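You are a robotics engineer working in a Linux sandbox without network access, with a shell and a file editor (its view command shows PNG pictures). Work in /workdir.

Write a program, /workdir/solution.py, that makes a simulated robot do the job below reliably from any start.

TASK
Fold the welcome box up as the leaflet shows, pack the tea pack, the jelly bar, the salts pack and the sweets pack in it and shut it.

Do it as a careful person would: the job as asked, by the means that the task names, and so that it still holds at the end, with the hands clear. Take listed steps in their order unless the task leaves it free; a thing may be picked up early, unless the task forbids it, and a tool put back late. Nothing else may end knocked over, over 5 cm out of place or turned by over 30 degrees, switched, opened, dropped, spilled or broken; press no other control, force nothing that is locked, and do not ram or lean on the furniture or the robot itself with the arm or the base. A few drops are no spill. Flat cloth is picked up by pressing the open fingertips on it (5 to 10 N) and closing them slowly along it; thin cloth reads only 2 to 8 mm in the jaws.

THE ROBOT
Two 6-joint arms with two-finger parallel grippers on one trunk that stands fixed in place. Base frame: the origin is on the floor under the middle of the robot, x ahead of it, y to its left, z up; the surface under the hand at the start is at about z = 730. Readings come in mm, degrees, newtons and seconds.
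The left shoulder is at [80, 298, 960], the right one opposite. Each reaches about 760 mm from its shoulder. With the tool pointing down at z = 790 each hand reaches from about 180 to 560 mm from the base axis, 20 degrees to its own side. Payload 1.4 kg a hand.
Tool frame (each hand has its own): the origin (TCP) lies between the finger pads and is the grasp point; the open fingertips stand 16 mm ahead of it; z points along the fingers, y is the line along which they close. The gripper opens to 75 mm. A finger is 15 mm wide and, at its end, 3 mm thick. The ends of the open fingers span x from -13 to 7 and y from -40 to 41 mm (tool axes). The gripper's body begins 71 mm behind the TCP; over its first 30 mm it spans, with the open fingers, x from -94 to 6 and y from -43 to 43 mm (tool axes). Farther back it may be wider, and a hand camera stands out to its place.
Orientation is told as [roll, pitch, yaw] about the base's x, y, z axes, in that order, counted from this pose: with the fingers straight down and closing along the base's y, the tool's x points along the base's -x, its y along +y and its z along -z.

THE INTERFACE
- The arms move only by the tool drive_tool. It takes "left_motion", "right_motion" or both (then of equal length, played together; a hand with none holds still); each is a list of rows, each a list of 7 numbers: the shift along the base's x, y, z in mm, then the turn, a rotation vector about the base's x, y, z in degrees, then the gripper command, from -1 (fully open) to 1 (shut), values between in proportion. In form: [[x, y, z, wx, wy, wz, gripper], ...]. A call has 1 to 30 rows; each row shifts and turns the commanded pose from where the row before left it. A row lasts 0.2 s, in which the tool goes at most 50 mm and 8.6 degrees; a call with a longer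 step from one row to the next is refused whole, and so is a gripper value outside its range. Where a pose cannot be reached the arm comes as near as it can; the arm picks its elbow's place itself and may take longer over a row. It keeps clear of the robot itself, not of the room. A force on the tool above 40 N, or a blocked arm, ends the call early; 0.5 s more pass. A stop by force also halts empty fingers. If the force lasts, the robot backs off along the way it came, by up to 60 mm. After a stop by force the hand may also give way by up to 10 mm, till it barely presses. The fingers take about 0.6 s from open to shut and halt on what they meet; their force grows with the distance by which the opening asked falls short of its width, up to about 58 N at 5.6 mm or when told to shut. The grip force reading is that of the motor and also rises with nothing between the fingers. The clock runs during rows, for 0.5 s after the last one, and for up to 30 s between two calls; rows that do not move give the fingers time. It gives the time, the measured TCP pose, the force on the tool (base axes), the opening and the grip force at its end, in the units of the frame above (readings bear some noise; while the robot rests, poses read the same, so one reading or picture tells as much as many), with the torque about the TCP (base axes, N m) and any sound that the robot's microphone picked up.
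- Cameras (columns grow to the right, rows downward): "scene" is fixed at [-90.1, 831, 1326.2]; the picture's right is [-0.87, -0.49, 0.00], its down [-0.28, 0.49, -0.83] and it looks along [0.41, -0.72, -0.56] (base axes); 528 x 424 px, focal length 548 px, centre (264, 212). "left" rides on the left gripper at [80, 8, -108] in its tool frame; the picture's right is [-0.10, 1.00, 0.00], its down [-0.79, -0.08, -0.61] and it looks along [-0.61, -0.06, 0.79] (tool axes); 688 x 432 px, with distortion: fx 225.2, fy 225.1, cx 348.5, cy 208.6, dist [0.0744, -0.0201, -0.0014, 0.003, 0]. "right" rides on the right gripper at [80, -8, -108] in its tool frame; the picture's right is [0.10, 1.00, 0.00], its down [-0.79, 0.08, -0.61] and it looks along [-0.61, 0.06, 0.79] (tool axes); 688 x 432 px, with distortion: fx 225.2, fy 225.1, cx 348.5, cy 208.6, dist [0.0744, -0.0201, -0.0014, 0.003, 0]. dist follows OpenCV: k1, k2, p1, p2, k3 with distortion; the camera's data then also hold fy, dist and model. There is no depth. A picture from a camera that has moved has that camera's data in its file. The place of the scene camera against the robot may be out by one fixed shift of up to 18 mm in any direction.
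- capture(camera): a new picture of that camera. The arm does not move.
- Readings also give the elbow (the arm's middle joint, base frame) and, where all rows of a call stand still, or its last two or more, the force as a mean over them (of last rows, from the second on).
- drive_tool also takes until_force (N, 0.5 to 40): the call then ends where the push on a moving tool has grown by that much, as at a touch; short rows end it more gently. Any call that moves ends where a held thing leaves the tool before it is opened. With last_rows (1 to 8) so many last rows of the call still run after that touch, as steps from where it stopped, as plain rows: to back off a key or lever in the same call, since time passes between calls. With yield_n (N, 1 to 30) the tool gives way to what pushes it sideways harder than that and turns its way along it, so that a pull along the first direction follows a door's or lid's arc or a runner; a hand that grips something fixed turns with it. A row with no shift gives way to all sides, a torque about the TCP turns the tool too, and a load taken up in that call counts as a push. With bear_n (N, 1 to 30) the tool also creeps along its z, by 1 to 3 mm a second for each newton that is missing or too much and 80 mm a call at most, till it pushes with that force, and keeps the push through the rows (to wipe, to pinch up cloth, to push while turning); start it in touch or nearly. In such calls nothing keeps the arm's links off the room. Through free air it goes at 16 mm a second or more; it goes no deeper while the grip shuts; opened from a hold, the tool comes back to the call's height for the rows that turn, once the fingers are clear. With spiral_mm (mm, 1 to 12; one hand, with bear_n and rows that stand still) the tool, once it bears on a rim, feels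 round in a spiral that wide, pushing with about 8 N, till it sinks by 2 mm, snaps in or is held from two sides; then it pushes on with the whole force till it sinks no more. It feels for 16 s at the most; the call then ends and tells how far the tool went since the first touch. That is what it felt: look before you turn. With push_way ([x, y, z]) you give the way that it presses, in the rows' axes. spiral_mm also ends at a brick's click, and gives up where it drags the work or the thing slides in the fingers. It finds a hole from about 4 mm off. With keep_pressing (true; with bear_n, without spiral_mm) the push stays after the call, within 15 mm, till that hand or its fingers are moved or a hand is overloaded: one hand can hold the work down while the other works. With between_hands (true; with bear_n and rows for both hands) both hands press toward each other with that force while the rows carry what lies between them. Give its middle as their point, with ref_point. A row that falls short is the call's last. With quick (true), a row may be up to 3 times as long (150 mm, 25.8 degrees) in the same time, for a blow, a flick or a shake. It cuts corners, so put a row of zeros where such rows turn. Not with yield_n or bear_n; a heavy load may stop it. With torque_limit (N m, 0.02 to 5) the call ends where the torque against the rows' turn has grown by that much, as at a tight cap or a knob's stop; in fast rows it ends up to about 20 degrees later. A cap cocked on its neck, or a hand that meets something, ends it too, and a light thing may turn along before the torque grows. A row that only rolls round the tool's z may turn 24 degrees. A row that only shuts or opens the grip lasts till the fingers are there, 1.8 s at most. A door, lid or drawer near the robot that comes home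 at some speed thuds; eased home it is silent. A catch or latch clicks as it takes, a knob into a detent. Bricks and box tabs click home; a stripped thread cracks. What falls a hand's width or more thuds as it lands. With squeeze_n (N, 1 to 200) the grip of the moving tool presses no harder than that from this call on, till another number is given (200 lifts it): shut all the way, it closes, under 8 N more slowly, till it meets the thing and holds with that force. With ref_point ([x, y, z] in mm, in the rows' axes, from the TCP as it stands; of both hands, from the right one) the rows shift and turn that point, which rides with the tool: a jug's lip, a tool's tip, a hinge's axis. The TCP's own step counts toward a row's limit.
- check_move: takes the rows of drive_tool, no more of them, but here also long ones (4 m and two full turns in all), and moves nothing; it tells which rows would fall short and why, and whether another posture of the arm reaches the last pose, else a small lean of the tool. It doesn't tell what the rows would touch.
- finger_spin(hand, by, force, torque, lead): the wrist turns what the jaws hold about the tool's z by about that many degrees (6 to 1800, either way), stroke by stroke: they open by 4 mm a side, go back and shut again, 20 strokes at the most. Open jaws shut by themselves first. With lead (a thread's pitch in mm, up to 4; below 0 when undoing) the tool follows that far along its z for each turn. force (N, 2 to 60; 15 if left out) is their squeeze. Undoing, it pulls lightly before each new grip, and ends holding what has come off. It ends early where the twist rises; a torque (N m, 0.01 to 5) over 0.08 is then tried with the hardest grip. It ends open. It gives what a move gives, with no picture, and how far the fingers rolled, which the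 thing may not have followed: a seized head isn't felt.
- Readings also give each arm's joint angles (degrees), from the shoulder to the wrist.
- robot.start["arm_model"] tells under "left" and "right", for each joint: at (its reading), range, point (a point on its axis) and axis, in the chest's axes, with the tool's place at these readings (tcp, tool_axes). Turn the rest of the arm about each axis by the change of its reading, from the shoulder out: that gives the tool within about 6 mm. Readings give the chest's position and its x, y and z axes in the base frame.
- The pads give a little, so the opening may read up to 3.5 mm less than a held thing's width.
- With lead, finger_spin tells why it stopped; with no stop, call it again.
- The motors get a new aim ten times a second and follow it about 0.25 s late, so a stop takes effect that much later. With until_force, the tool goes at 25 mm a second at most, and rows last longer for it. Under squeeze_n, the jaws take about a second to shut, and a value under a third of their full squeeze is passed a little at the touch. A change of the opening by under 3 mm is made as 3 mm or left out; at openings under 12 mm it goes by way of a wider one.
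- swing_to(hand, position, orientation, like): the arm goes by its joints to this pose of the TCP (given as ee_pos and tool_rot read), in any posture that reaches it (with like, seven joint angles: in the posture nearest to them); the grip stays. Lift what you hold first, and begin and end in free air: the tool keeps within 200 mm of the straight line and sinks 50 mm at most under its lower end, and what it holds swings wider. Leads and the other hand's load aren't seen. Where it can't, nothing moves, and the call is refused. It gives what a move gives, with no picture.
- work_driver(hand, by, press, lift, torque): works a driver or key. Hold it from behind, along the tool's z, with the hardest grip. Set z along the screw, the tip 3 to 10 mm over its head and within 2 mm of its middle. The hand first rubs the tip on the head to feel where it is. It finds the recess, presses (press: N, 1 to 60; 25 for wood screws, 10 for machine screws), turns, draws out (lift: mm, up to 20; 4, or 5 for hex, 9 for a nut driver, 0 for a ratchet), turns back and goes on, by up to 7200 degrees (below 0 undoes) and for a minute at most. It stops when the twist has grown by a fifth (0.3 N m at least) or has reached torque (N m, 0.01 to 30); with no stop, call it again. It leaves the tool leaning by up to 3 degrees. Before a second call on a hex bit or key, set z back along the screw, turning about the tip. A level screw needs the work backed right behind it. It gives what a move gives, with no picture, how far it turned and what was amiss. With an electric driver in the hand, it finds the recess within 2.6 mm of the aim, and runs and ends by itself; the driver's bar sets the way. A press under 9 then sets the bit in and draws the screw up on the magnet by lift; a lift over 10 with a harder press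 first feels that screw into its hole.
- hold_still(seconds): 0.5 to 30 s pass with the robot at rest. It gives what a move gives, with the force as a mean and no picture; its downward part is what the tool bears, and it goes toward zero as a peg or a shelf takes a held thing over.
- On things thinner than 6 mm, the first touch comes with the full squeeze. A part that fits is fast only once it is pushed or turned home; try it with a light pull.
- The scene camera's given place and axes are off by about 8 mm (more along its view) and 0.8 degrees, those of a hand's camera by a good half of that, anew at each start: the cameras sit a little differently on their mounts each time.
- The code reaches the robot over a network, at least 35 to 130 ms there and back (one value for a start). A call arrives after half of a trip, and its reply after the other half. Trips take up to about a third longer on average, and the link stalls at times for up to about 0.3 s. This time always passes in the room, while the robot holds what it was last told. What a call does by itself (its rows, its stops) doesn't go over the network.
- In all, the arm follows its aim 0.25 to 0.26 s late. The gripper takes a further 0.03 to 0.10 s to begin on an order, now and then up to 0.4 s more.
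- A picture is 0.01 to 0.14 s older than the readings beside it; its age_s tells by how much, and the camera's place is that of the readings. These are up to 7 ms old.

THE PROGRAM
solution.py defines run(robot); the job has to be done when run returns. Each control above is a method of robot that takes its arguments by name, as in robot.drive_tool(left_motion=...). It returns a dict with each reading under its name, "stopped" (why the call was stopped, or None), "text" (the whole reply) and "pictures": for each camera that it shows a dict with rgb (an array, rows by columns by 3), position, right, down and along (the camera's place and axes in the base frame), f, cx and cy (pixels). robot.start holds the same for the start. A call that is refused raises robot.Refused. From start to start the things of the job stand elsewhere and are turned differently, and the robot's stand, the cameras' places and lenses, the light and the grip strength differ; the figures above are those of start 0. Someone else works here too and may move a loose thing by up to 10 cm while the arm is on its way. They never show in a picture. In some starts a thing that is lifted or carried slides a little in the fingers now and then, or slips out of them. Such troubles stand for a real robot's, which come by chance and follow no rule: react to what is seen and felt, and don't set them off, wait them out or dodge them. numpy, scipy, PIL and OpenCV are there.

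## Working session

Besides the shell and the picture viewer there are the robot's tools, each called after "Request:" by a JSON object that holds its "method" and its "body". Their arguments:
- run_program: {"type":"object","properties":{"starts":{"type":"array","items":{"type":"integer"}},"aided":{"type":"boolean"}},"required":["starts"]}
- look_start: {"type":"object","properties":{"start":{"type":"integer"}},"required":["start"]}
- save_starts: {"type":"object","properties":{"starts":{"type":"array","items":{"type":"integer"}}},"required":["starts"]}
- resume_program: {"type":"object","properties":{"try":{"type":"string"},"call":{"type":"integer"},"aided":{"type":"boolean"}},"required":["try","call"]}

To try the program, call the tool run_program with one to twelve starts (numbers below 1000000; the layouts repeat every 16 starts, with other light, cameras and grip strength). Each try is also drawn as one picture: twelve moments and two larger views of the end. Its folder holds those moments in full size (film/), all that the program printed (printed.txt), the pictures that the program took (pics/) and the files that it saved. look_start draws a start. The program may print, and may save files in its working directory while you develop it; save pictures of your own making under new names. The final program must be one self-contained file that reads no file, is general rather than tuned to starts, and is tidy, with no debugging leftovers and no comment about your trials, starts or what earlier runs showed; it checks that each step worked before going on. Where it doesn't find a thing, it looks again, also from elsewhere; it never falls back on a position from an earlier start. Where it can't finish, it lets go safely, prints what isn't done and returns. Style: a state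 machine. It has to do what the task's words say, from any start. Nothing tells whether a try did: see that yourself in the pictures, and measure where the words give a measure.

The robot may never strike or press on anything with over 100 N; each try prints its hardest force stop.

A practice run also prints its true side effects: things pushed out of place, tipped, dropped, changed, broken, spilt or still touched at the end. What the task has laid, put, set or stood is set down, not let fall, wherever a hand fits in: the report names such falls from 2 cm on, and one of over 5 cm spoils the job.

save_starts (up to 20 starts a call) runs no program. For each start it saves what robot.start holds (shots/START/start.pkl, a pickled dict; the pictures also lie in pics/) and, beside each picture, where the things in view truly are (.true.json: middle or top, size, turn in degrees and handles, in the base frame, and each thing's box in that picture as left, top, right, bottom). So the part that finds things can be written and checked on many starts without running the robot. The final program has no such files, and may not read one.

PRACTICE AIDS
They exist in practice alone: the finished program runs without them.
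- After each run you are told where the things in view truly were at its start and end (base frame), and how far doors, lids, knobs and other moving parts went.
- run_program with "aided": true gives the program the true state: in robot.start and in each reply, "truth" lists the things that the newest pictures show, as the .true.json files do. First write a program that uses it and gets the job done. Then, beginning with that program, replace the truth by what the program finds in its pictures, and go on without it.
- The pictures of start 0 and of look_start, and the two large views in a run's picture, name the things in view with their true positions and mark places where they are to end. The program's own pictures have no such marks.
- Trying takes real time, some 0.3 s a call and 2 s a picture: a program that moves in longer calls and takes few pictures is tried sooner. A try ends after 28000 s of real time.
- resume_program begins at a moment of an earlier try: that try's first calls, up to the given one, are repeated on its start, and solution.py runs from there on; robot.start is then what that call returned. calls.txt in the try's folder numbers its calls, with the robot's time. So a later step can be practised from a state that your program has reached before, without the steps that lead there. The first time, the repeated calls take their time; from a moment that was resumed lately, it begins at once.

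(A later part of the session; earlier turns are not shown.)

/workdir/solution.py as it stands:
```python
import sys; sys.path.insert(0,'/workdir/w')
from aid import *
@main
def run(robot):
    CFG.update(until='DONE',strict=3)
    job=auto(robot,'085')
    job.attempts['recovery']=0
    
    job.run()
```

```bash
cd /workdir; ls; wc -l src/*.py; cat src/k_job.py
```

```text
pics
runs
shots
solution.py
src
src_old
start0
w
  122 src/a_geometry.py
  112 src/b_carton.py
  401 src/c_vision.py
  225 src/d_motion.py
   86 src/e_things.py
  101 src/f_hold.py
  129 src/g_walls.py
  168 src/h_sides.py
  135 src/i_packing.py
  138 src/j_lid.py
  383 src/k_job.py
 2000 total


# ----------------------------------------------------------------------------- the job

class State(Enum):
    SURVEY = "finding the blank and the packs"
    CLEAR = "clearing the packs from around the blank"
    ALIGN = "sliding the blank into reach"
    BACK_WALL = "folding up the back wall"
    FRONT_WALL = "folding up the front wall"
    EARS = "folding in the ears"
    SIDE_WALLS = "folding up the side walls"
    LOCK = "locking the side walls"
    PACK = "packing"
    WINGS = "folding the lid's wings"
    LID = "shutting the lid"
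    DONE = "done"


SURVEY_VIEWS = ((400, 170, 200), 0), ((270, 340, 220), 0), ((450, 320, 190), -90), ((330, 150, 200), -90)
ANY_PLACE = list(product((340, 480), (-100, 40, 180), range(-180, 180, 30)))


class Job:
    """Each state looks at what is believed, does the next piece of its work, checks it and names the next state."""

    def __init__(self, robot):
        self.hands, self.packs = Hands(robot), all_packs()
        self.belief = self.hands.belief
        self.state, self.attempts = State.SURVEY, Counter()
        self.leaflet, self.flat_place = np.zeros((0, 2)), None
        self.locked, self.packed, self.calibrated = [], [], False

    def run(self):
        try:
            while self.state is not State.DONE:
                self.step()
        except Trouble as trouble:
            self.withdraw()
            states = list(State)
            print(f"Gave up: {trouble}. Not done:", "; ".join(state.value for state in states[states.index(self.state):-1]))

    def step(self):
        try:
            self.state = getattr(self, self.state.name.lower())()
        except (Interrupted, self.hands.robot.Refused) as reason:
            print(f"While {self.state.value}: {reason}")
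            self.recover()

    def attempt(self, what, limit):
        self.attempts[what] += 1
        if self.attempts[what] > limit:
            raise Trouble(f"{self.state.value} didn't work")

    # -- looking

    def inspect(self, *creases):
        """With both hands clear, find the carton and these folds anew."""
        hands = self.hands
        for view in (parked, beside):
            hands.move({side: view(hands, side, 60) for side in SIDES})
            x, y, _, yaw = self.belief.place
            near = list(product(x + vec(-60, 0, 60), y + vec(-60, 0, 60), yaw + vec(-20, 0, 20)))
            if hands.review([hands.picture(side) for side in SIDES], creases, near):
                break
        else:
            if not hands.review(self.view_from(*SURVEY_VIEWS[1]), [*creases, "back", "front", "lid"], ANY_PLACE):
                raise Trouble("the carton can't be made out")
        park(hands, *SIDES)

    def gauge_lid(self):
        """The angle of the nearly shut lid; each camera sees its far edge against the table."""
        hands = self.hands
        hands.move({side: hands.at(side, (-30, 165, 150), attitude(0, 5), 60) for side in SIDES})
        self.belief.expect("lid", 84, 5)
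        self.belief.expect("tuck", 104, 0.5)
        for side in SIDES:
            hands.look(side)
        return self.angle("lid")

    def view_from(self, point, yaw):
        self.hands.move({side: Goal(point * vec(1, side, 1) + TABLE * Z, attitude(side * yaw), 0) for side in SIDES})
        return [self.hands.picture(side) for side in SIDES]

    def find_packs(self, packs):
        for view in SURVEY_VIEWS[1:]:
            if any(pack.place is None for pack in packs):
                pictures = self.view_from(*view)
                for pack in packs:
                    pack.spot(pictures)
        if any(pack.place is None for pack in packs):
            raise Trouble("a pack can't be found")

    def angle(self, crease):
        return self.belief.angle(crease)

    def others(self, pack):
        return [other for other in self.packs if other is not pack and other.place is not None]

    def is_near(self, target, shift, twist):
        x, y, _, yaw = self.belief.place
        return np.hypot(x - target[0], y - target[1]) < shift and abs(wrap(yaw - target[2])) < twist

    def bring_to(self, target, shift=18, twist=7):
        """Slide the part-folded carton to where the hands can work on it."""
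        hands = self.hands
        for _ in range(3):
            if self.is_near(target, shift, twist):
                break
            if len(self.locked) == 2:
                shove(hands, target)
            else:
                flat = [side for side in SIDES if self.angle(("outer", side)) < 10 > self.angle(("inner", side))]
                slide(hands, target, [spot for spot in SIDE_SPOTS if np.sign(spot[1]) in flat] + BASE_SPOTS)
            self.inspect()

    # -- going wrong

    def withdraw(self):
        """Set down what is carried, let go and bring both hands clear."""
        hands = self.hands
        for side in SIDES:
            for _ in range(2):
                try:
                    width = hands.arms[side].width
                    if hands.laden(side) and self.state in (State.CLEAR, State.PACK):
                        goal = hands.here(side, PAD)
                        hands.move({side: goal.shifted((TABLE + PACK_HEIGHT / 2 - goal.point[2]) * Z)}, speed=60, rest=1)
                    width = 0 if width < 0.5 else min(OPEN, width + (10 if self.state is State.PACK else 60))
                    goal = hands.here(side).shifted(width=width)
                    hands.move({side: goal}, rest=1, squeeze_n=200)
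                    goal = goal.shifted(10 * Z - 25 * goal.frame[:, 2])
                    hands.move({side: [goal, goal.shifted(max(TABLE + 130 - goal.point[2], 10) * Z + side * 20 * Y)]}, speed=90)
                    break
                except (Interrupted, hands.robot.Refused):
                    continue

    def recover(self):
        self.attempt("recovery", 12)
        self.withdraw()
        try:
            if self.state in (State.SURVEY, State.CLEAR, State.ALIGN):
                self.state = State.SURVEY
            else:
                self.inspect(*self.loose_creases())
        except (Interrupted, self.hands.robot.Refused):
            self.recover()

    def loose_creases(self):
        """The folds that the present state may have changed."""
        def pairs(*names):
            return [(name, side) for name in names for side in SIDES]

        if self.state in (State.BACK_WALL, State.FRONT_WALL, State.EARS):
            return ["back", "front", *pairs("front ear", "back ear", "wing")]
        if self.state in (State.SIDE_WALLS, State.LOCK):
            return ["back", "front", *(crease for crease in pairs("outer", "top", "inner") if crease[1] not in self.locked)]
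        return ["lid", "tuck", *pairs("wing")]

    # -- the states

    def survey(self):
        self.attempt("survey", 6)
        found = False
        for pack in self.packs:
            pack.place, pack.doubt = None, np.inf
        for index, view in enumerate(SURVEY_VIEWS):
            if index > 1 and found and all(pack.doubt < 5 for pack in self.packs):
                break
            pictures = self.view_from(*view)
            self.belief.note_floor(pictures)
            if found:
                self.hands.review(pictures)
            else:
                self.belief.loosen(100, 90)
                found = self.hands.review(pictures, (), ANY_PLACE, needed=0.5)
            self.leaflet = np.vstack([self.leaflet, *map(leaflet_points, pictures)])
            for pack in self.packs:
                pack.spot(pictures, pack.doubt)
        if not found:
            return State.SURVEY
        near = self.leaflet[np.abs(self.leaflet[:, 1]) < 295]
        room = np.min(near[:, 0] - np.sqrt(295 ** 2 - near[:, 1] ** 2), initial=380)
        self.flat_place = vec(np.clip(min(room, max(self.belief.place[0], 355)), 300, 380), 0, 4)
        return State.CLEAR

    def swept(self):
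        """Points of the table that the blank passes over, or where the hands work."""
        outline, start = np.vstack([EDGE_POINT[::3], *OUTLINES]), self.belief.place[[0, 1, 3]]
        shift, twist = self.flat_place[:2] - start[:2], wrap(self.flat_place[2] - start[2])
        shares = [(share, share * (abs(twist) <= 30)) for share in np.linspace(0, 1, 6)] + [(1, share) for share in np.linspace(0, 1, 12)]
        points = [(outline @ turn((start[2] + turned * twist) * Z).T)[:, :2] + start[:2] + shifted * shift for shifted, turned in shares]
        return np.vstack(points + [np.array(list(product(range(190, 531, 20), range(-250, 251, 20))))])

    def clear(self):
        self.find_packs(self.packs)
        blocked = self.swept()
        for pack in self.packs:
            if pack.distance(blocked) < 22:
                self.attempt(("clear", pack.name), 5)
                set_aside(self.hands, pack, self.others(pack), np.vstack([blocked, self.leaflet]))
                return State.CLEAR
        return State.ALIGN

    def align(self):
        hands = self.hands
        if not self.is_near(self.flat_place, 16, 6):
            self.attempt("align", 9)
            hands.move({side: hands.here(side).shifted(max(TABLE + 110 - hands.here(side).point[2], 0) * Z) for side in SIDES})
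            slide(hands, self.flat_place, FLAT_SPOTS)
            x, y, _, yaw = self.belief.place
            near = list(product(x + vec(-50, 0, 50), y + vec(-50, 0, 50), yaw + vec(-30, 0, 30)))
            return State.ALIGN if hands.review(self.view_from((340, 170, 180), 0), (), near, 0.45) else State.SURVEY
        for point, frame in (((0, 130, 150), attitude()), ((0, 135, 70), attitude(-90, 0, 0, 15)), ((10, 95, 50), attitude(0, 25, 0, 20))):
            hands.move({side: hands.at(side, point, frame, OPEN) for side in SIDES})
            for side in SIDES:
                hands.look(side)
        park(hands, *SIDES)
        return State.BACK_WALL

    def working_hand(self, what):
        return LEFT if self.attempts[what] in (3, 4) else RIGHT

    def back_wall(self):
        hands, wall = self.hands, self.angle("back")
        if wall > 66:
            return State.FRONT_WALL
        self.attempt("back wall", 5)
        side = self.working_hand("back wall")
        if wall < 22:
            self.bring_to(self.flat_place * (1, 1, -side), 25, 10)
            lift_by_ear(hands, side, BACK, 44)
            wall, ear = 42, 33
        else:
            ear = self.angle(("back ear", side))
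            pinch_ear(hands, side, BACK, wall, ear)
        bend_over(hands, side, BACK, wall, ear, vec(395, 0, -18 * side), vec(385, 0, 15))
        self.inspect("back", ("back ear", side), ("wing", side))
        return State.BACK_WALL

    def front_wall(self):
        hands, wall = self.hands, self.angle("front")
        if wall > 68:
            return State.EARS
        self.attempt("front wall", 6)
        side = RIGHT
        if wall < 30:
            self.bring_to(vec(385, 0, 15))
            tip_up_front(hands, side)
        else:
            self.bring_to(vec(408, 0, -3), 22, 9)
            wall, ear = wall + 8, self.angle(("front ear", side))
            pinch_ear(hands, side, FRONT, wall, ear)
            bend_over(hands, side, FRONT, wall, ear, vec(365, 0, -12), vec(355, 0, 4))
        self.inspect("front", "back", ("front ear", side))
        return State.FRONT_WALL

    def ears(self):
        hands = self.hands
        for side in (RIGHT, LEFT):
            ends = [end for end in (BACK, FRONT) if self.angle((EAR_NAME[end], side)) < 62]
            if ends:
                self.attempt(("ears", side), 4)
                self.bring_to(HOME)
                hold_down(hands, -side)
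                hands.look(side)
                for end in ends:
                    fold_ear(hands, side, end)
                park(hands, side)
                let_go(hands, -side)
                self.inspect("back", "front", *((name, side) for name in EAR_NAME.values()))
                return State.EARS
        return State.SIDE_WALLS

    def side_walls(self):
        hands = self.hands
        for side in (LEFT, RIGHT):
            if self.angle(("outer", side)) < 22:
                self.attempt(("side wall", side), 4)
                self.bring_to(HOME, 22, 9)
                hold_down(hands, -side, out=4)
                raise_side(hands, side)
                park(hands, side)
                let_go(hands, -side)
                self.inspect(("outer", side), "back", "front")
                return State.SIDE_WALLS
        return State.LOCK

    def lock(self):
        hands = self.hands
        if len(self.locked) == 2:
            return State.PACK
        side = LEFT if self.locked else RIGHT
        self.attempt(("lock", side), 4)
        self.bring_to(HOME, 30, 11)
        if self.locked:
            clamp_side_wall(hands, -side)
        elif self.angle("front") > 77 and self.angle("back") > 75:
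            stand_back(hands, -side)
        else:
            stand_front(hands, side)
            stand_back(hands, -side)
            release_front(hands, side)
        hands.look(side)
        if self.angle(("outer", side)) < 22:
            raise_side(hands, side)
        hands.clicks = 0
        stuck = roll_side(hands, side) and pinch_flat(hands, side) and not stroke_down(hands, side, 12, 18)
        release_pinch(hands, -side)
        if stuck:
            stand_front(hands, -side)
            stroke_down(hands, side, 16, 22)
            release_front(hands, -side)
        if hands.clicks >= 2:
            self.locked.append(side)
            for crease in ("outer", "top", "inner", "front ear", "back ear"):
                self.belief.expect((crease, side), 90, 1)
        release_pinch(hands, side)
        self.inspect(*self.loose_creases())
        return State.LOCK

    def pack(self):
        hands = self.hands
        if len(self.packed) == len(self.packs):
            return State.WINGS
        pack = self.packs[len(self.packed)]
        if pack.place is None and lies_inside(hands, pack):
            self.packed.append(pack)
            park(hands, pack.side)
            return State.PACK
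        self.attempt(("pack", pack.name), 7)
        if not self.packed:
            self.bring_to(LID_PLACE, 20, 8)
        if pack.place is None:
            park(hands, *SIDES)
            self.find_packs([pack])
            park(hands, *SIDES)
        grip = pick(hands, pack, self.others(pack), [STOW_PITCH])
        if grip is None:
            set_aside(hands, pack, self.others(pack), np.vstack([self.belief.place[:2], self.leaflet]))
        else:
            stow(hands, pack, grip)
        return State.PACK

    def wings(self):
        hands, wings = self.hands, [("wing", side) for side in SIDES]
        least = min(map(self.angle, wings))
        if least > 87 and self.angle("tuck") > 52:
            return State.LID
        self.attempt("wings", 8)
        self.bring_to(LID_PLACE, 26, 10)
        if least < 40:
            roll_wings(hands)
        elif least <= 87:
            flatten_wings(hands, 164 + 2 * max(self.attempts["wings"] - 2, 0))
        else:
            fold_tuck(hands, RIGHT)
        self.inspect("lid", "tuck", *wings)
        return State.WINGS

    def lid(self):
        hands, side = self.hands, RIGHT
        if self.angle("lid") > 68 and self.gauge_lid() > 86.5:
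            return State.DONE
        self.attempt("lid", 5)
        if self.angle("lid") > 68:
            hands.move({side: [over_lid(hands, side), on_lid(hands, side, self.angle("lid"), off=25)]})
            tucked = True
        else:
            self.bring_to(LID_PLACE, 26, 10)
            hands.move({side: over_lid(hands, side)})
            tucked = lead_tuck_in(hands, side)
        if tucked:
            press_lid(hands, side)
        leave_lid(hands, side)
        self.belief.expect("lid", 88 if tucked else 45, 6)
        self.belief.expect("tuck", 92 if tucked else 64, 6)
        self.inspect("lid", "tuck")
        return State.LID


def run(robot):
    Job(robot).run()
```

```bash
cd /workdir; cat src/c_vision.py; cat w/go.sh
```

```text
# ----------------------------------------------------------------------------- pictures

GREY, BROWN = vec(1.04, 1, 0.915), vec(1.13, 1, 0.75)


class Picture:
    """A picture with its lens and the place where its camera is believed to be."""

    def __init__(self, data, side, balance=None):
        self.side = side
        self.raw = data["rgb"].astype(np.float32)
        self.rgb = self.raw * (first_balance(self.raw) if balance is None else balance).astype(np.float32)
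        self.height, self.breadth = self.rgb.shape[:2]
        self.focus = vec(data["f"], data.get("fy", data["f"]))
        self.centre = vec(data["cx"], data["cy"])
        self.lens = np.array(data.get("dist", [0.0] * 5), float)
        axes = Rotation.from_matrix(np.array([data["right"], data["down"], data["along"]]).T).as_matrix()
        self.given = np.array(data["position"], float), axes
        self.eye, self.axes = self.given
        self.card = cardness(self.rgb)

    def project(self, points):
        local = (points - self.eye) @ self.axes
        depth = np.maximum(local[..., 2], 1e-3)
        x, y = local[..., 0] / depth, local[..., 1] / depth
        k1, k2, p1, p2, k3 = self.lens
        r2 = np.minimum(x * x + y * y, 4.0)
        gain = 1 + r2 * (k1 + r2 * (k2 + r2 * k3))
        bent = x * gain + 2 * p1 * x * y + p2 * (r2 + 2 * x * x), y * gain + p1 * (r2 + 2 * y * y) + 2 * p2 * x * y
        return np.stack(bent, axis=-1) * self.focus + self.centre

    def rays(self, pixels):
        matrix = np.array([[self.focus[0], 0, self.centre[0]], [0, self.focus[1], self.centre[1]], [0, 0, 1]])
        flat = cv2.undistortPoints(np.asarray(pixels, np.float64).reshape(-1, 1, 2), matrix, self.lens)[:, 0]
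        return np.c_[flat, np.ones(len(flat))] @ self.axes.T

    def shows(self, points, margin=4):
        pixels = self.project(points)
        inside = (pixels > margin) & (pixels < vec(self.breadth, self.height) - margin)
        return inside.all(axis=-1) & (((points - self.eye) @ self.axes)[..., 2] > 20)

    def slopes(self, points):
        """Pixels per mm of a shift of each point along x, y and z."""
        return np.stack([self.project(points + 0.5 * d) - self.project(points - 0.5 * d) for d in (X, Y, Z)], axis=-1)

    def across(self, points, along, outward):
        """The direction across each edge in the picture, and the pixels that a mm along x, y and z goes that way."""
        slopes = self.slopes(points)
        tangent = np.einsum("nij,nj->ni", slopes, along)
        across = np.c_[-tangent[:, 1], tangent[:, 0]] / np.linalg.norm(tangent, axis=1)[:, None]
        pulls = np.einsum("ni,nij->nj", across, slopes)
        sense = np.sign(np.sum(pulls * outward, axis=1))[:, None]
        return across * sense, pulls * sense

    def find_edges(self, points, across, reach, inner):
        """Search across each edge for where the card ends or, at an inner edge, where its shade changes."""
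        reach = reach[:, None]
        steps = np.arange(-np.ceil(reach.max()) - 3, np.ceil(reach.max()) + 3.01, 0.5)
        spots = self.project(points)[:, None] + across[:, None] * steps[:, None]
        red, card, steps = sample(self.rgb[..., 0], spots), sample(self.card, spots) > 0.5, steps[6:-6]
        drop = np.abs(red[:, 4:-8] - red[:, 8:-4]) * card[:, :-12] * (card[:, 12:] == inner[:, None])
        drop *= np.abs(steps) <= reach
        best = np.argmax(drop * np.exp(-(steps / reach) ** 2), axis=1)
        peak = drop[np.arange(len(best)), best]
        near = np.maximum(drop - 0.6 * peak[:, None], 0) * (np.abs(steps - steps[best][:, None]) < 2.1)
        return (near @ steps) / (near.sum(axis=1) + 1e-9), peak > 10

    def on_level(self, pixels, height):
        """Where the rays of these pixels come down to that height."""
        rays = self.rays(pixels)
        return self.eye + rays * ((height - self.eye[2]) / np.minimum(rays[:, 2], -1e-3))[:, None]


class Sketch:
    """A small, undistorted copy of a picture: 1 where it shows card, -1 where not, 0 where it can't tell."""

    FOCUS, CENTRE = 70.0, vec(105, 66)

    def __init__(self, picture, belief):
        self.eye, self.axes = picture.eye, picture.axes
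        grid = np.stack(np.meshgrid(*(np.arange(2 * half) for half in self.CENTRE)), axis=-1)
        points = self.eye + 400 * np.c_[(grid.reshape(-1, 2) - self.CENTRE) / self.FOCUS, np.ones(grid.size // 2)] @ self.axes.T
        pixels = picture.project(points)
        votes = (2 * sample(picture.card, pixels) - 1) * picture.shows(points) * ~belief.behind_hands(picture, points)
        floor = picture.on_level(pixels, TABLE)[:, 0] < belief.table_edge
        self.votes = np.where(floor, np.minimum(votes, 0), votes).reshape(grid.shape[:2])

    def score(self, corners):
        local = (corners - self.eye) @ self.axes
        pixels = np.round(8 * (self.CENTRE + self.FOCUS * local[:, :2] / np.maximum(local[:, 2:], 10))).astype(np.int32)
        mask = np.zeros(self.votes.shape, np.uint8)
        for first, last in OUTLINE_SPANS:
            cv2.fillConvexPoly(mask, pixels[first:last], 1, shift=3)
        around = cv2.dilate(mask, np.ones((7, 7))) > mask
        return self.votes[mask > 0].sum() - 2 * np.maximum(self.votes[around], 0).sum()


def sample(image, pixels):
    return ndimage.map_coordinates(image, [pixels[..., 1], pixels[..., 0]], order=1, mode="nearest")


def ramp(value, low, high):
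    return np.clip((value - low) / (high - low), 0, 1)


def first_balance(rgb):
    """Channel gains that take out the colour cast, judged by the dim, nearly grey pixels."""
    top, bottom = rgb.max(axis=-1), rgb.min(axis=-1)
    grey = rgb[(top > 40) & (top < 110) & (bottom > 0.68 * top)]
    gains = GREY / grey.mean(axis=0) if len(grey) > 500 else np.ones(3)
    return gains / gains[1]


def cardness(rgb):
    """From 0 to 1: how much each pixel looks like brown card, in light or shade."""
    red, green, blue = np.moveaxis(cv2.GaussianBlur(rgb, (0, 0), 0.8), -1, 0)
    warm = (red - blue) / (red + 25)
    hue = (green - blue) / np.maximum(red - blue, 1)
    return ramp(warm, 0.14, 0.22) * ramp(warm, 0.66, 0.56) * ramp(hue, 0.3, 0.42) * ramp(hue, 1.0, 0.88)


# ----------------------------------------------------------------------------- what is believed

OFFSET, SAG, PLAY, MOUNT = slice(0, 6), slice(6, 12), slice(12, 18), slice(18, 24)
ARM_PART = {LEFT: slice(0, 24), RIGHT: slice(24, 48)}
PLACE, ANGLES = slice(48, 52), slice(52, 52 + len(CREASES))
PLAY_SPREAD = 0.4


class Belief:
    """Kalman filter over the errors of both arms and their cameras, the carton's place and its folds."""

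    def __init__(self, arms):
        self.arms = arms
        arm = [2.5] * 5 + [4.0] + [0.01, 0.2, 0.3, 0.6, 0.6, 0.3] + [PLAY_SPREAD] * 6 + [4.0] * 3 + [0.5] * 3
        self.cov = np.diag(np.r_[arm, arm, 30, 30, 2, 10, [0.1] * len(CREASES)] ** 2)
        self.state = np.zeros(len(self.cov))
        self.state[PLACE][2] = TABLE + CARD / 2
        self.table_edge = -np.inf
        self.seen_at = {side: arms[side].joints for side in SIDES}

    # -- the carton

    @property
    def place(self):
        return self.state[PLACE]

    @property
    def frames(self):
        return fold(self.place, self.state[ANGLES])

    def angle(self, name):
        return self.state[ANGLES][CREASES.index(name)]

    def spread(self, name):
        index = ANGLES.start + CREASES.index(name)
        return np.sqrt(self.cov[index, index])

    def reset(self, index, value, spread):
        self.state[index] = value
        self.cov[index, :] = self.cov[:, index] = 0
        self.cov[index, index] = spread ** 2

    def expect(self, name, angle, spread):
        self.reset(ANGLES.start + CREASES.index(name), angle, spread)

    def expect_place(self, x, y, yaw, shift, twist):
        for index, value, spread in ((0, x, shift), (1, y, shift), (3, yaw, twist)):
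            self.reset(PLACE.start + index, value, spread)

    def loosen(self, shift, twist):
        for index, spread in ((0, shift), (1, shift), (3, twist)):
            self.cov[PLACE.start + index, PLACE.start + index] += spread ** 2

    # -- the arms

    def joint_error(self, side, joints):
        part = self.state[ARM_PART[side]]
        kept = np.exp(-np.abs(joints - self.seen_at[side]) / 8)
        return part[OFFSET] + part[SAG] * self.arms[side].sag_levers(joints) + part[PLAY] * kept

    def true_pose(self, side):
        arm = self.arms[side]
        return arm.chain(arm.joints + self.joint_error(side, arm.joints))[:2]

    def forget_play(self, side):
        """The play of a joint is a new one after it has moved."""
        joints = self.arms[side].joints
        kept = np.ones(len(self.state))
        kept[ARM_PART[side]][PLAY] = np.exp(-np.abs(joints - self.seen_at[side]) / 8) * 0.9
        self.state *= kept
        self.cov = self.cov * np.outer(kept, kept) + np.diag((1 - kept ** 2) * PLAY_SPREAD ** 2)
        self.seen_at[side] = joints

    def aim(self, picture):
        """Put the picture's camera where it truly is."""
        side, mount = picture.side, self.state[ARM_PART[picture.side]][MOUNT]
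        (tcp, frame), (true_tcp, true_frame) = self.arms[side].chain(self.arms[side].joints)[:2], self.true_pose(side)
        picture.eye = true_tcp + true_frame @ (frame.T @ (picture.given[0] - tcp) + mount[:3])
        picture.axes = true_frame @ turn(mount[3:]) @ frame.T @ picture.given[1]

    def camera_jacobian(self, picture, points, pulls, riding=False):
        """Change of pulls . point with the state, as the camera sees it; riding points move with the tool."""
        side, arm, jac = picture.side, self.arms[picture.side], np.zeros((len(points), len(self.state)))
        _, frame, axes, pivots = arm.chain(arm.joints + self.joint_error(side, arm.joints))
        part = jac[:, ARM_PART[side]]
        if not riding:
            swing = -np.radians(np.einsum("nji,ni->nj", np.cross(axes, points[:, None] - pivots), pulls))
            part[:, OFFSET] = part[:, PLAY] = swing
            part[:, SAG] = swing * arm.sag_levers(arm.joints)
        part[:, MOUNT] = -np.c_[pulls @ frame, np.radians(np.cross(points - picture.eye, pulls) @ frame)]
        return jac

    def carton_jacobian(self, frames, panels, points, pulls):
        jac = np.zeros((len(points), len(self.state)))
        jac[:, PLACE] = np.c_[pulls, np.radians(np.cross(points - self.place[:3], pulls)[:, 2])]
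        for index, name in enumerate(CREASES):
            axis, pivot = crease_line(frames, name)
            jac[:, ANGLES.start + index] = np.radians(np.cross(points - pivot, pulls) @ axis) * MOVED_BY[panels, index]
        return jac

    def correct(self, prior, jac, misses, weights):
        """One Gauss-Newton step; returns the covariance that goes with it."""
        cov = np.linalg.inv(np.linalg.inv(self.cov) + (jac.T * weights) @ jac)
        self.state = prior + cov @ (jac.T * weights) @ (misses + jac @ (self.state - prior))
        return (cov + cov.T) / 2

    # -- measuring

    def visible_edges(self, picture, frames):
        """The edge samples that show: their panel, point, two directions, and whether card lies behind."""
        panels, slot = EDGE_PANEL, EDGE_SLOT
        axes = np.array([frame[0] for frame in frames.values()])[panels]
        origins = np.array([frame[1] for frame in frames.values()])[panels]
        points = np.einsum("nij,nj->ni", axes, EDGE_POINT) + origins
        normals = np.einsum("nij,nj->ni", axes, EDGE_NORMAL)
        along = np.cross(axes[:, :, 2], normals)
        outward = np.cross(along, points - picture.eye)
        outward *= (np.sign(np.sum(outward * normals, axis=1)) / np.linalg.norm(outward, axis=1))[:, None]
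        points = points + axes[:, :, 2] * (np.sign(np.sum(outward * axes[:, :, 2], axis=1)) * CARD / 2)[:, None]
        beside = np.minimum(*(first_hit(frames, picture.eye, points + d * outward, panels) for d in (0.3, 2.5)))
        gap = (beside - 1) * np.linalg.norm(points - picture.eye, axis=1)
        free = (gap > np.where(slot, -4, 10)) & picture.shows(points)
        free[free] = ~self.behind_hands(picture, points[free])
        return panels[free], points[free], along[free], outward[free], (np.isfinite(gap) & ~slot)[free]

    def fit(self, picture):
        """Fit the carton's edges to the picture; returns how many points of its outline agree, and of how many."""
        self.forget_play(picture.side)
        prior, cov, agree = self.state.copy(), self.cov, np.zeros(0, bool)
        for share in (2.5, 1.6, 0.9, 0.5, 0.25, 0.1, 0.0):
            self.aim(picture)
            frames = self.frames
            panels, points, along, outward, inner = self.visible_edges(picture, frames)
            if len(points) < 10:
                break
            across, pulls = picture.across(points, along, outward)
            jac = self.camera_jacobian(picture, points, pulls) + self.carton_jacobian(frames, panels, points, pulls)
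            reach = np.clip(share * np.sqrt(np.sum(jac @ self.cov * jac, axis=1)), 2.5, 40)
            misses, found = picture.find_edges(points, across, reach, inner)
            found &= ~inner | (reach < 9)
            start = self.state.copy()
            for _ in range(4):
                left = misses - jac @ (self.state - start)
                weights = found / (1 + (left / (reach / 4)) ** 2) / np.where(inner, 2.5, 1.5) ** 2
                cov = self.correct(prior, jac, left, weights)
            agree = (found & (np.abs(left) < 1.5))[~inner]
        self.cov = cov
        self.aim(picture)
        return int(agree.sum()), len(agree)

    def support(self, pictures, angles):
        """How well the pictures bear out the carton's edges with these folds; each spot of a picture counts once."""
        frames, score = fold(self.place, angles), 0.0
        for picture in pictures:
            _, points, along, outward, inner = self.visible_edges(picture, frames)
            if len(points):
                across, pixels = picture.across(points, along, outward)[0], picture.project(points)
                found = picture.find_edges(points, across, np.full(len(points), 2.0), inner)[1]
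                bare = sample(picture.card, pixels - 3 * across) < 0.5
                _, cell, crowd = np.unique(pixels // 5 @ (1, 1000), return_inverse=True, return_counts=True)
                score += np.sum(np.where(found, 1, np.where(bare, -1, -0.2)) / crowd[cell])
        return score

    def search(self, pictures, creases=(), places=None):
        """Match the carton's silhouette, from each of these places and over the whole swing of these creases."""
        sketches = [Sketch(picture, self) for picture in pictures]
        indices, expected = [4 + CREASES.index(crease) for crease in creases], self.state[PLACE.start:].copy()

        def score(guess):
            frames = fold(guess[:4], guess[4:]).values()
            corners = np.vstack([outline @ axes.T + origin for outline, (axes, origin) in zip(OUTLINES, frames)])
            return sum(sketch.score(corners) for sketch in sketches) - 0.3 * np.abs(guess - expected)[4:].sum()

        def climb(guess, steps, movable):
            best = score(guess)
            for step in steps:
                moves = [sign * step / (1 if index < 2 else 2) * np.eye(len(guess))[index]
                         for index in movable for sign in SIDES]
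                for _ in range(6):
                    before = best
                    for move in moves:
                        trial = score(guess + move)
                        if trial > best:
                            best, guess = trial, guess + move
                    if best == before:
                        break
            return guess

        def refine(guess):
            for _ in range(2):
                for index in indices:
                    swings = [np.r_[guess[:index], angle, guess[index + 1:]] for angle in range(0, 113, 8)]
                    guess = max([guess] + swings, key=score)
                guess = climb(guess, (12, 6, 3), [0, 1, 3])
            return climb(guess, (8, 4, 2), [0, 1, 3] + indices)

        guesses = [climb(np.r_[x, y, expected[2], yaw, expected[4:]], (32, 16), (0, 1, 3)) for x, y, yaw in places or []]
        guess = max(map(refine, [expected] + sorted(guesses, key=score)[-2:]), key=score)
        guess[3] = wrap(guess[3])
        self.expect_place(*guess[[0, 1, 3]], 6, 2.5)
        for crease, index in zip(creases, indices):
            self.expect(crease, guess[index], 7)

    def review(self, pictures, creases=(), places=None, needed=0.3):
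        """Find the carton and these folds anew; False, and nothing is learnt, if too little of its outline agrees."""
        before, expected = (self.state.copy(), self.cov.copy()), self.state[ANGLES].copy()
        self.search(pictures, creases, places)
        for index in range(ANGLES.start, ANGLES.stop):
            self.cov[index, index] += 1.0
        state, cov = self.state.copy(), self.cov.copy()
        for picture in pictures:
            self.fit(picture)
        for index in map(CREASES.index, creases):
            angles = self.state[ANGLES]
            swings = [np.r_[angles[:index], angle, angles[index + 1:]] for angle in (angles[index], *range(-42, 115, 3))]
            scores = [self.support(pictures, swing) - min(0.2 * abs(swing[index] - expected[index]), 5) for swing in swings]
            if max(scores) > scores[0] + 1:
                self.state[ANGLES] = swings[np.argmax(scores)]
            cov[ANGLES.start + index, ANGLES.start + index] = 3 ** 2
        self.state[:PLACE.start], self.cov = state[:PLACE.start], cov
        agree, total = np.sum([self.fit(picture) for picture in pictures], axis=0)
        self.agreement = agree / max(total, 60)
        if self.agreement < needed:
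            self.state, self.cov = before
        return self.agreement >= needed

    def note_floor(self, pictures):
        """The wooden floor in front of the table looks like card."""
        for x in range(120, 330, 6):
            points = np.array([(x, y, TABLE) for y in range(-600, 601, 20)])
            card = np.hstack([sample(picture.card, picture.project(points[picture.shows(points)])) for picture in pictures])
            if len(card) > 20 and card.mean() > 0.6:
                self.table_edge = max(self.table_edge, x + 20)

    def behind_hands(self, picture, points):
        """Which points the fingers or the hands' bodies may hide."""
        hidden = np.zeros(len(points), bool)
        rays = points - picture.eye
        lengths = np.linalg.norm(rays, axis=1)
        for side in SIDES:
            tcp, frame = self.true_pose(side)
            half = self.arms[side].width / 2
            balls = [(-3 - 0.45 * d, s * (half + 2 + 0.16 * d), 15 - d, 5 + 0.33 * d)
                     for s in SIDES for d in (0, 5, 11, 18, 27, 38, 52, 68)]
            balls += [(-35, y, -85, 48) for y in (-25, 25)] + [(-44, 0, z, 45) for z in (-130, -170, -210)]
            balls = np.array(balls + [(80, 0, -108, 35)] * int(np.linalg.norm(tcp - picture.eye) > 170))
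            centres = tcp + balls[:, :3] @ frame.T - picture.eye
            depth = np.clip(rays @ centres.T / lengths[:, None], 0, lengths[:, None])
            gap = np.sum(centres ** 2, axis=1) - 2 * depth * (rays @ centres.T) / lengths[:, None] + depth ** 2
            hidden |= (gap < balls[:, 3] ** 2).any(axis=1)
        return hidden

    def fit_fingertips(self, picture):
        """Where the fingertips show against card, they tell how the camera sits on the hand."""
        side, (tcp, frame) = picture.side, self.true_pose(picture.side)
        for finger in SIDES:
            point = tcp + frame @ (SEEN_TIP + finger * (self.arms[side].width / 2 + 1.0) * Y)
            self.aim(picture)
            pixel, found = picture.project(point), find_fingertip(picture, picture.project(point))
            if found is not None:
                jac = self.camera_jacobian(picture, np.array([point] * 2), picture.slopes(point), riding=True)
                if (found - pixel) @ np.linalg.solve(jac @ self.cov @ jac.T + np.eye(2), found - pixel) < 12:
                    self.cov = self.correct(self.state.copy(), jac, found - pixel, np.ones(2))


def find_fingertip(picture, pixel, size=24, zoom=4):
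    """The top of the dark point that reaches into a window of card from below."""
    left, top = np.round(pixel).astype(int) - size
    window = np.s_[top:top + 2 * size, left:left + 2 * size]
    red = cv2.resize(picture.rgb[window][..., 0], None, fx=zoom, fy=zoom, interpolation=cv2.INTER_CUBIC)
    labels, _ = ndimage.label(red < (np.percentile(red, 3) + np.median(red)) / 2)
    bottom = labels[-1][labels[-1] > 0]
    if not len(bottom):
        return None
    rows, columns = np.nonzero(labels == np.bincount(bottom).argmax())
    found = (vec(columns[rows < rows.min() + 1.5 * zoom].mean(), rows.min()) + 0.5) / zoom - 0.5 + (left, top)
    around = found + 6 * np.array([(-1.2, 0.6), (-1, 0), (-0.7, -0.7), (0, -1), (0.7, -0.7), (1, 0), (1.2, 0.6)])
    return found if rows.min() > 2 * zoom and sample(picture.card, around).min() > 0.5 else None
#!/bin/bash
# go.sh UNTIL [strict] [runs-glob] [extra]
cat > /workdir/solution.py <<EOT
import sys; sys.path.insert(0,'/workdir/w')
from aid import *
@main
def run(robot):
    CFG.update(until='$1',strict=${2:-0})
    job=auto(robot,'${3:-}')
    job.attempts['recovery']=0
    $4
    job.run()
EOT
```

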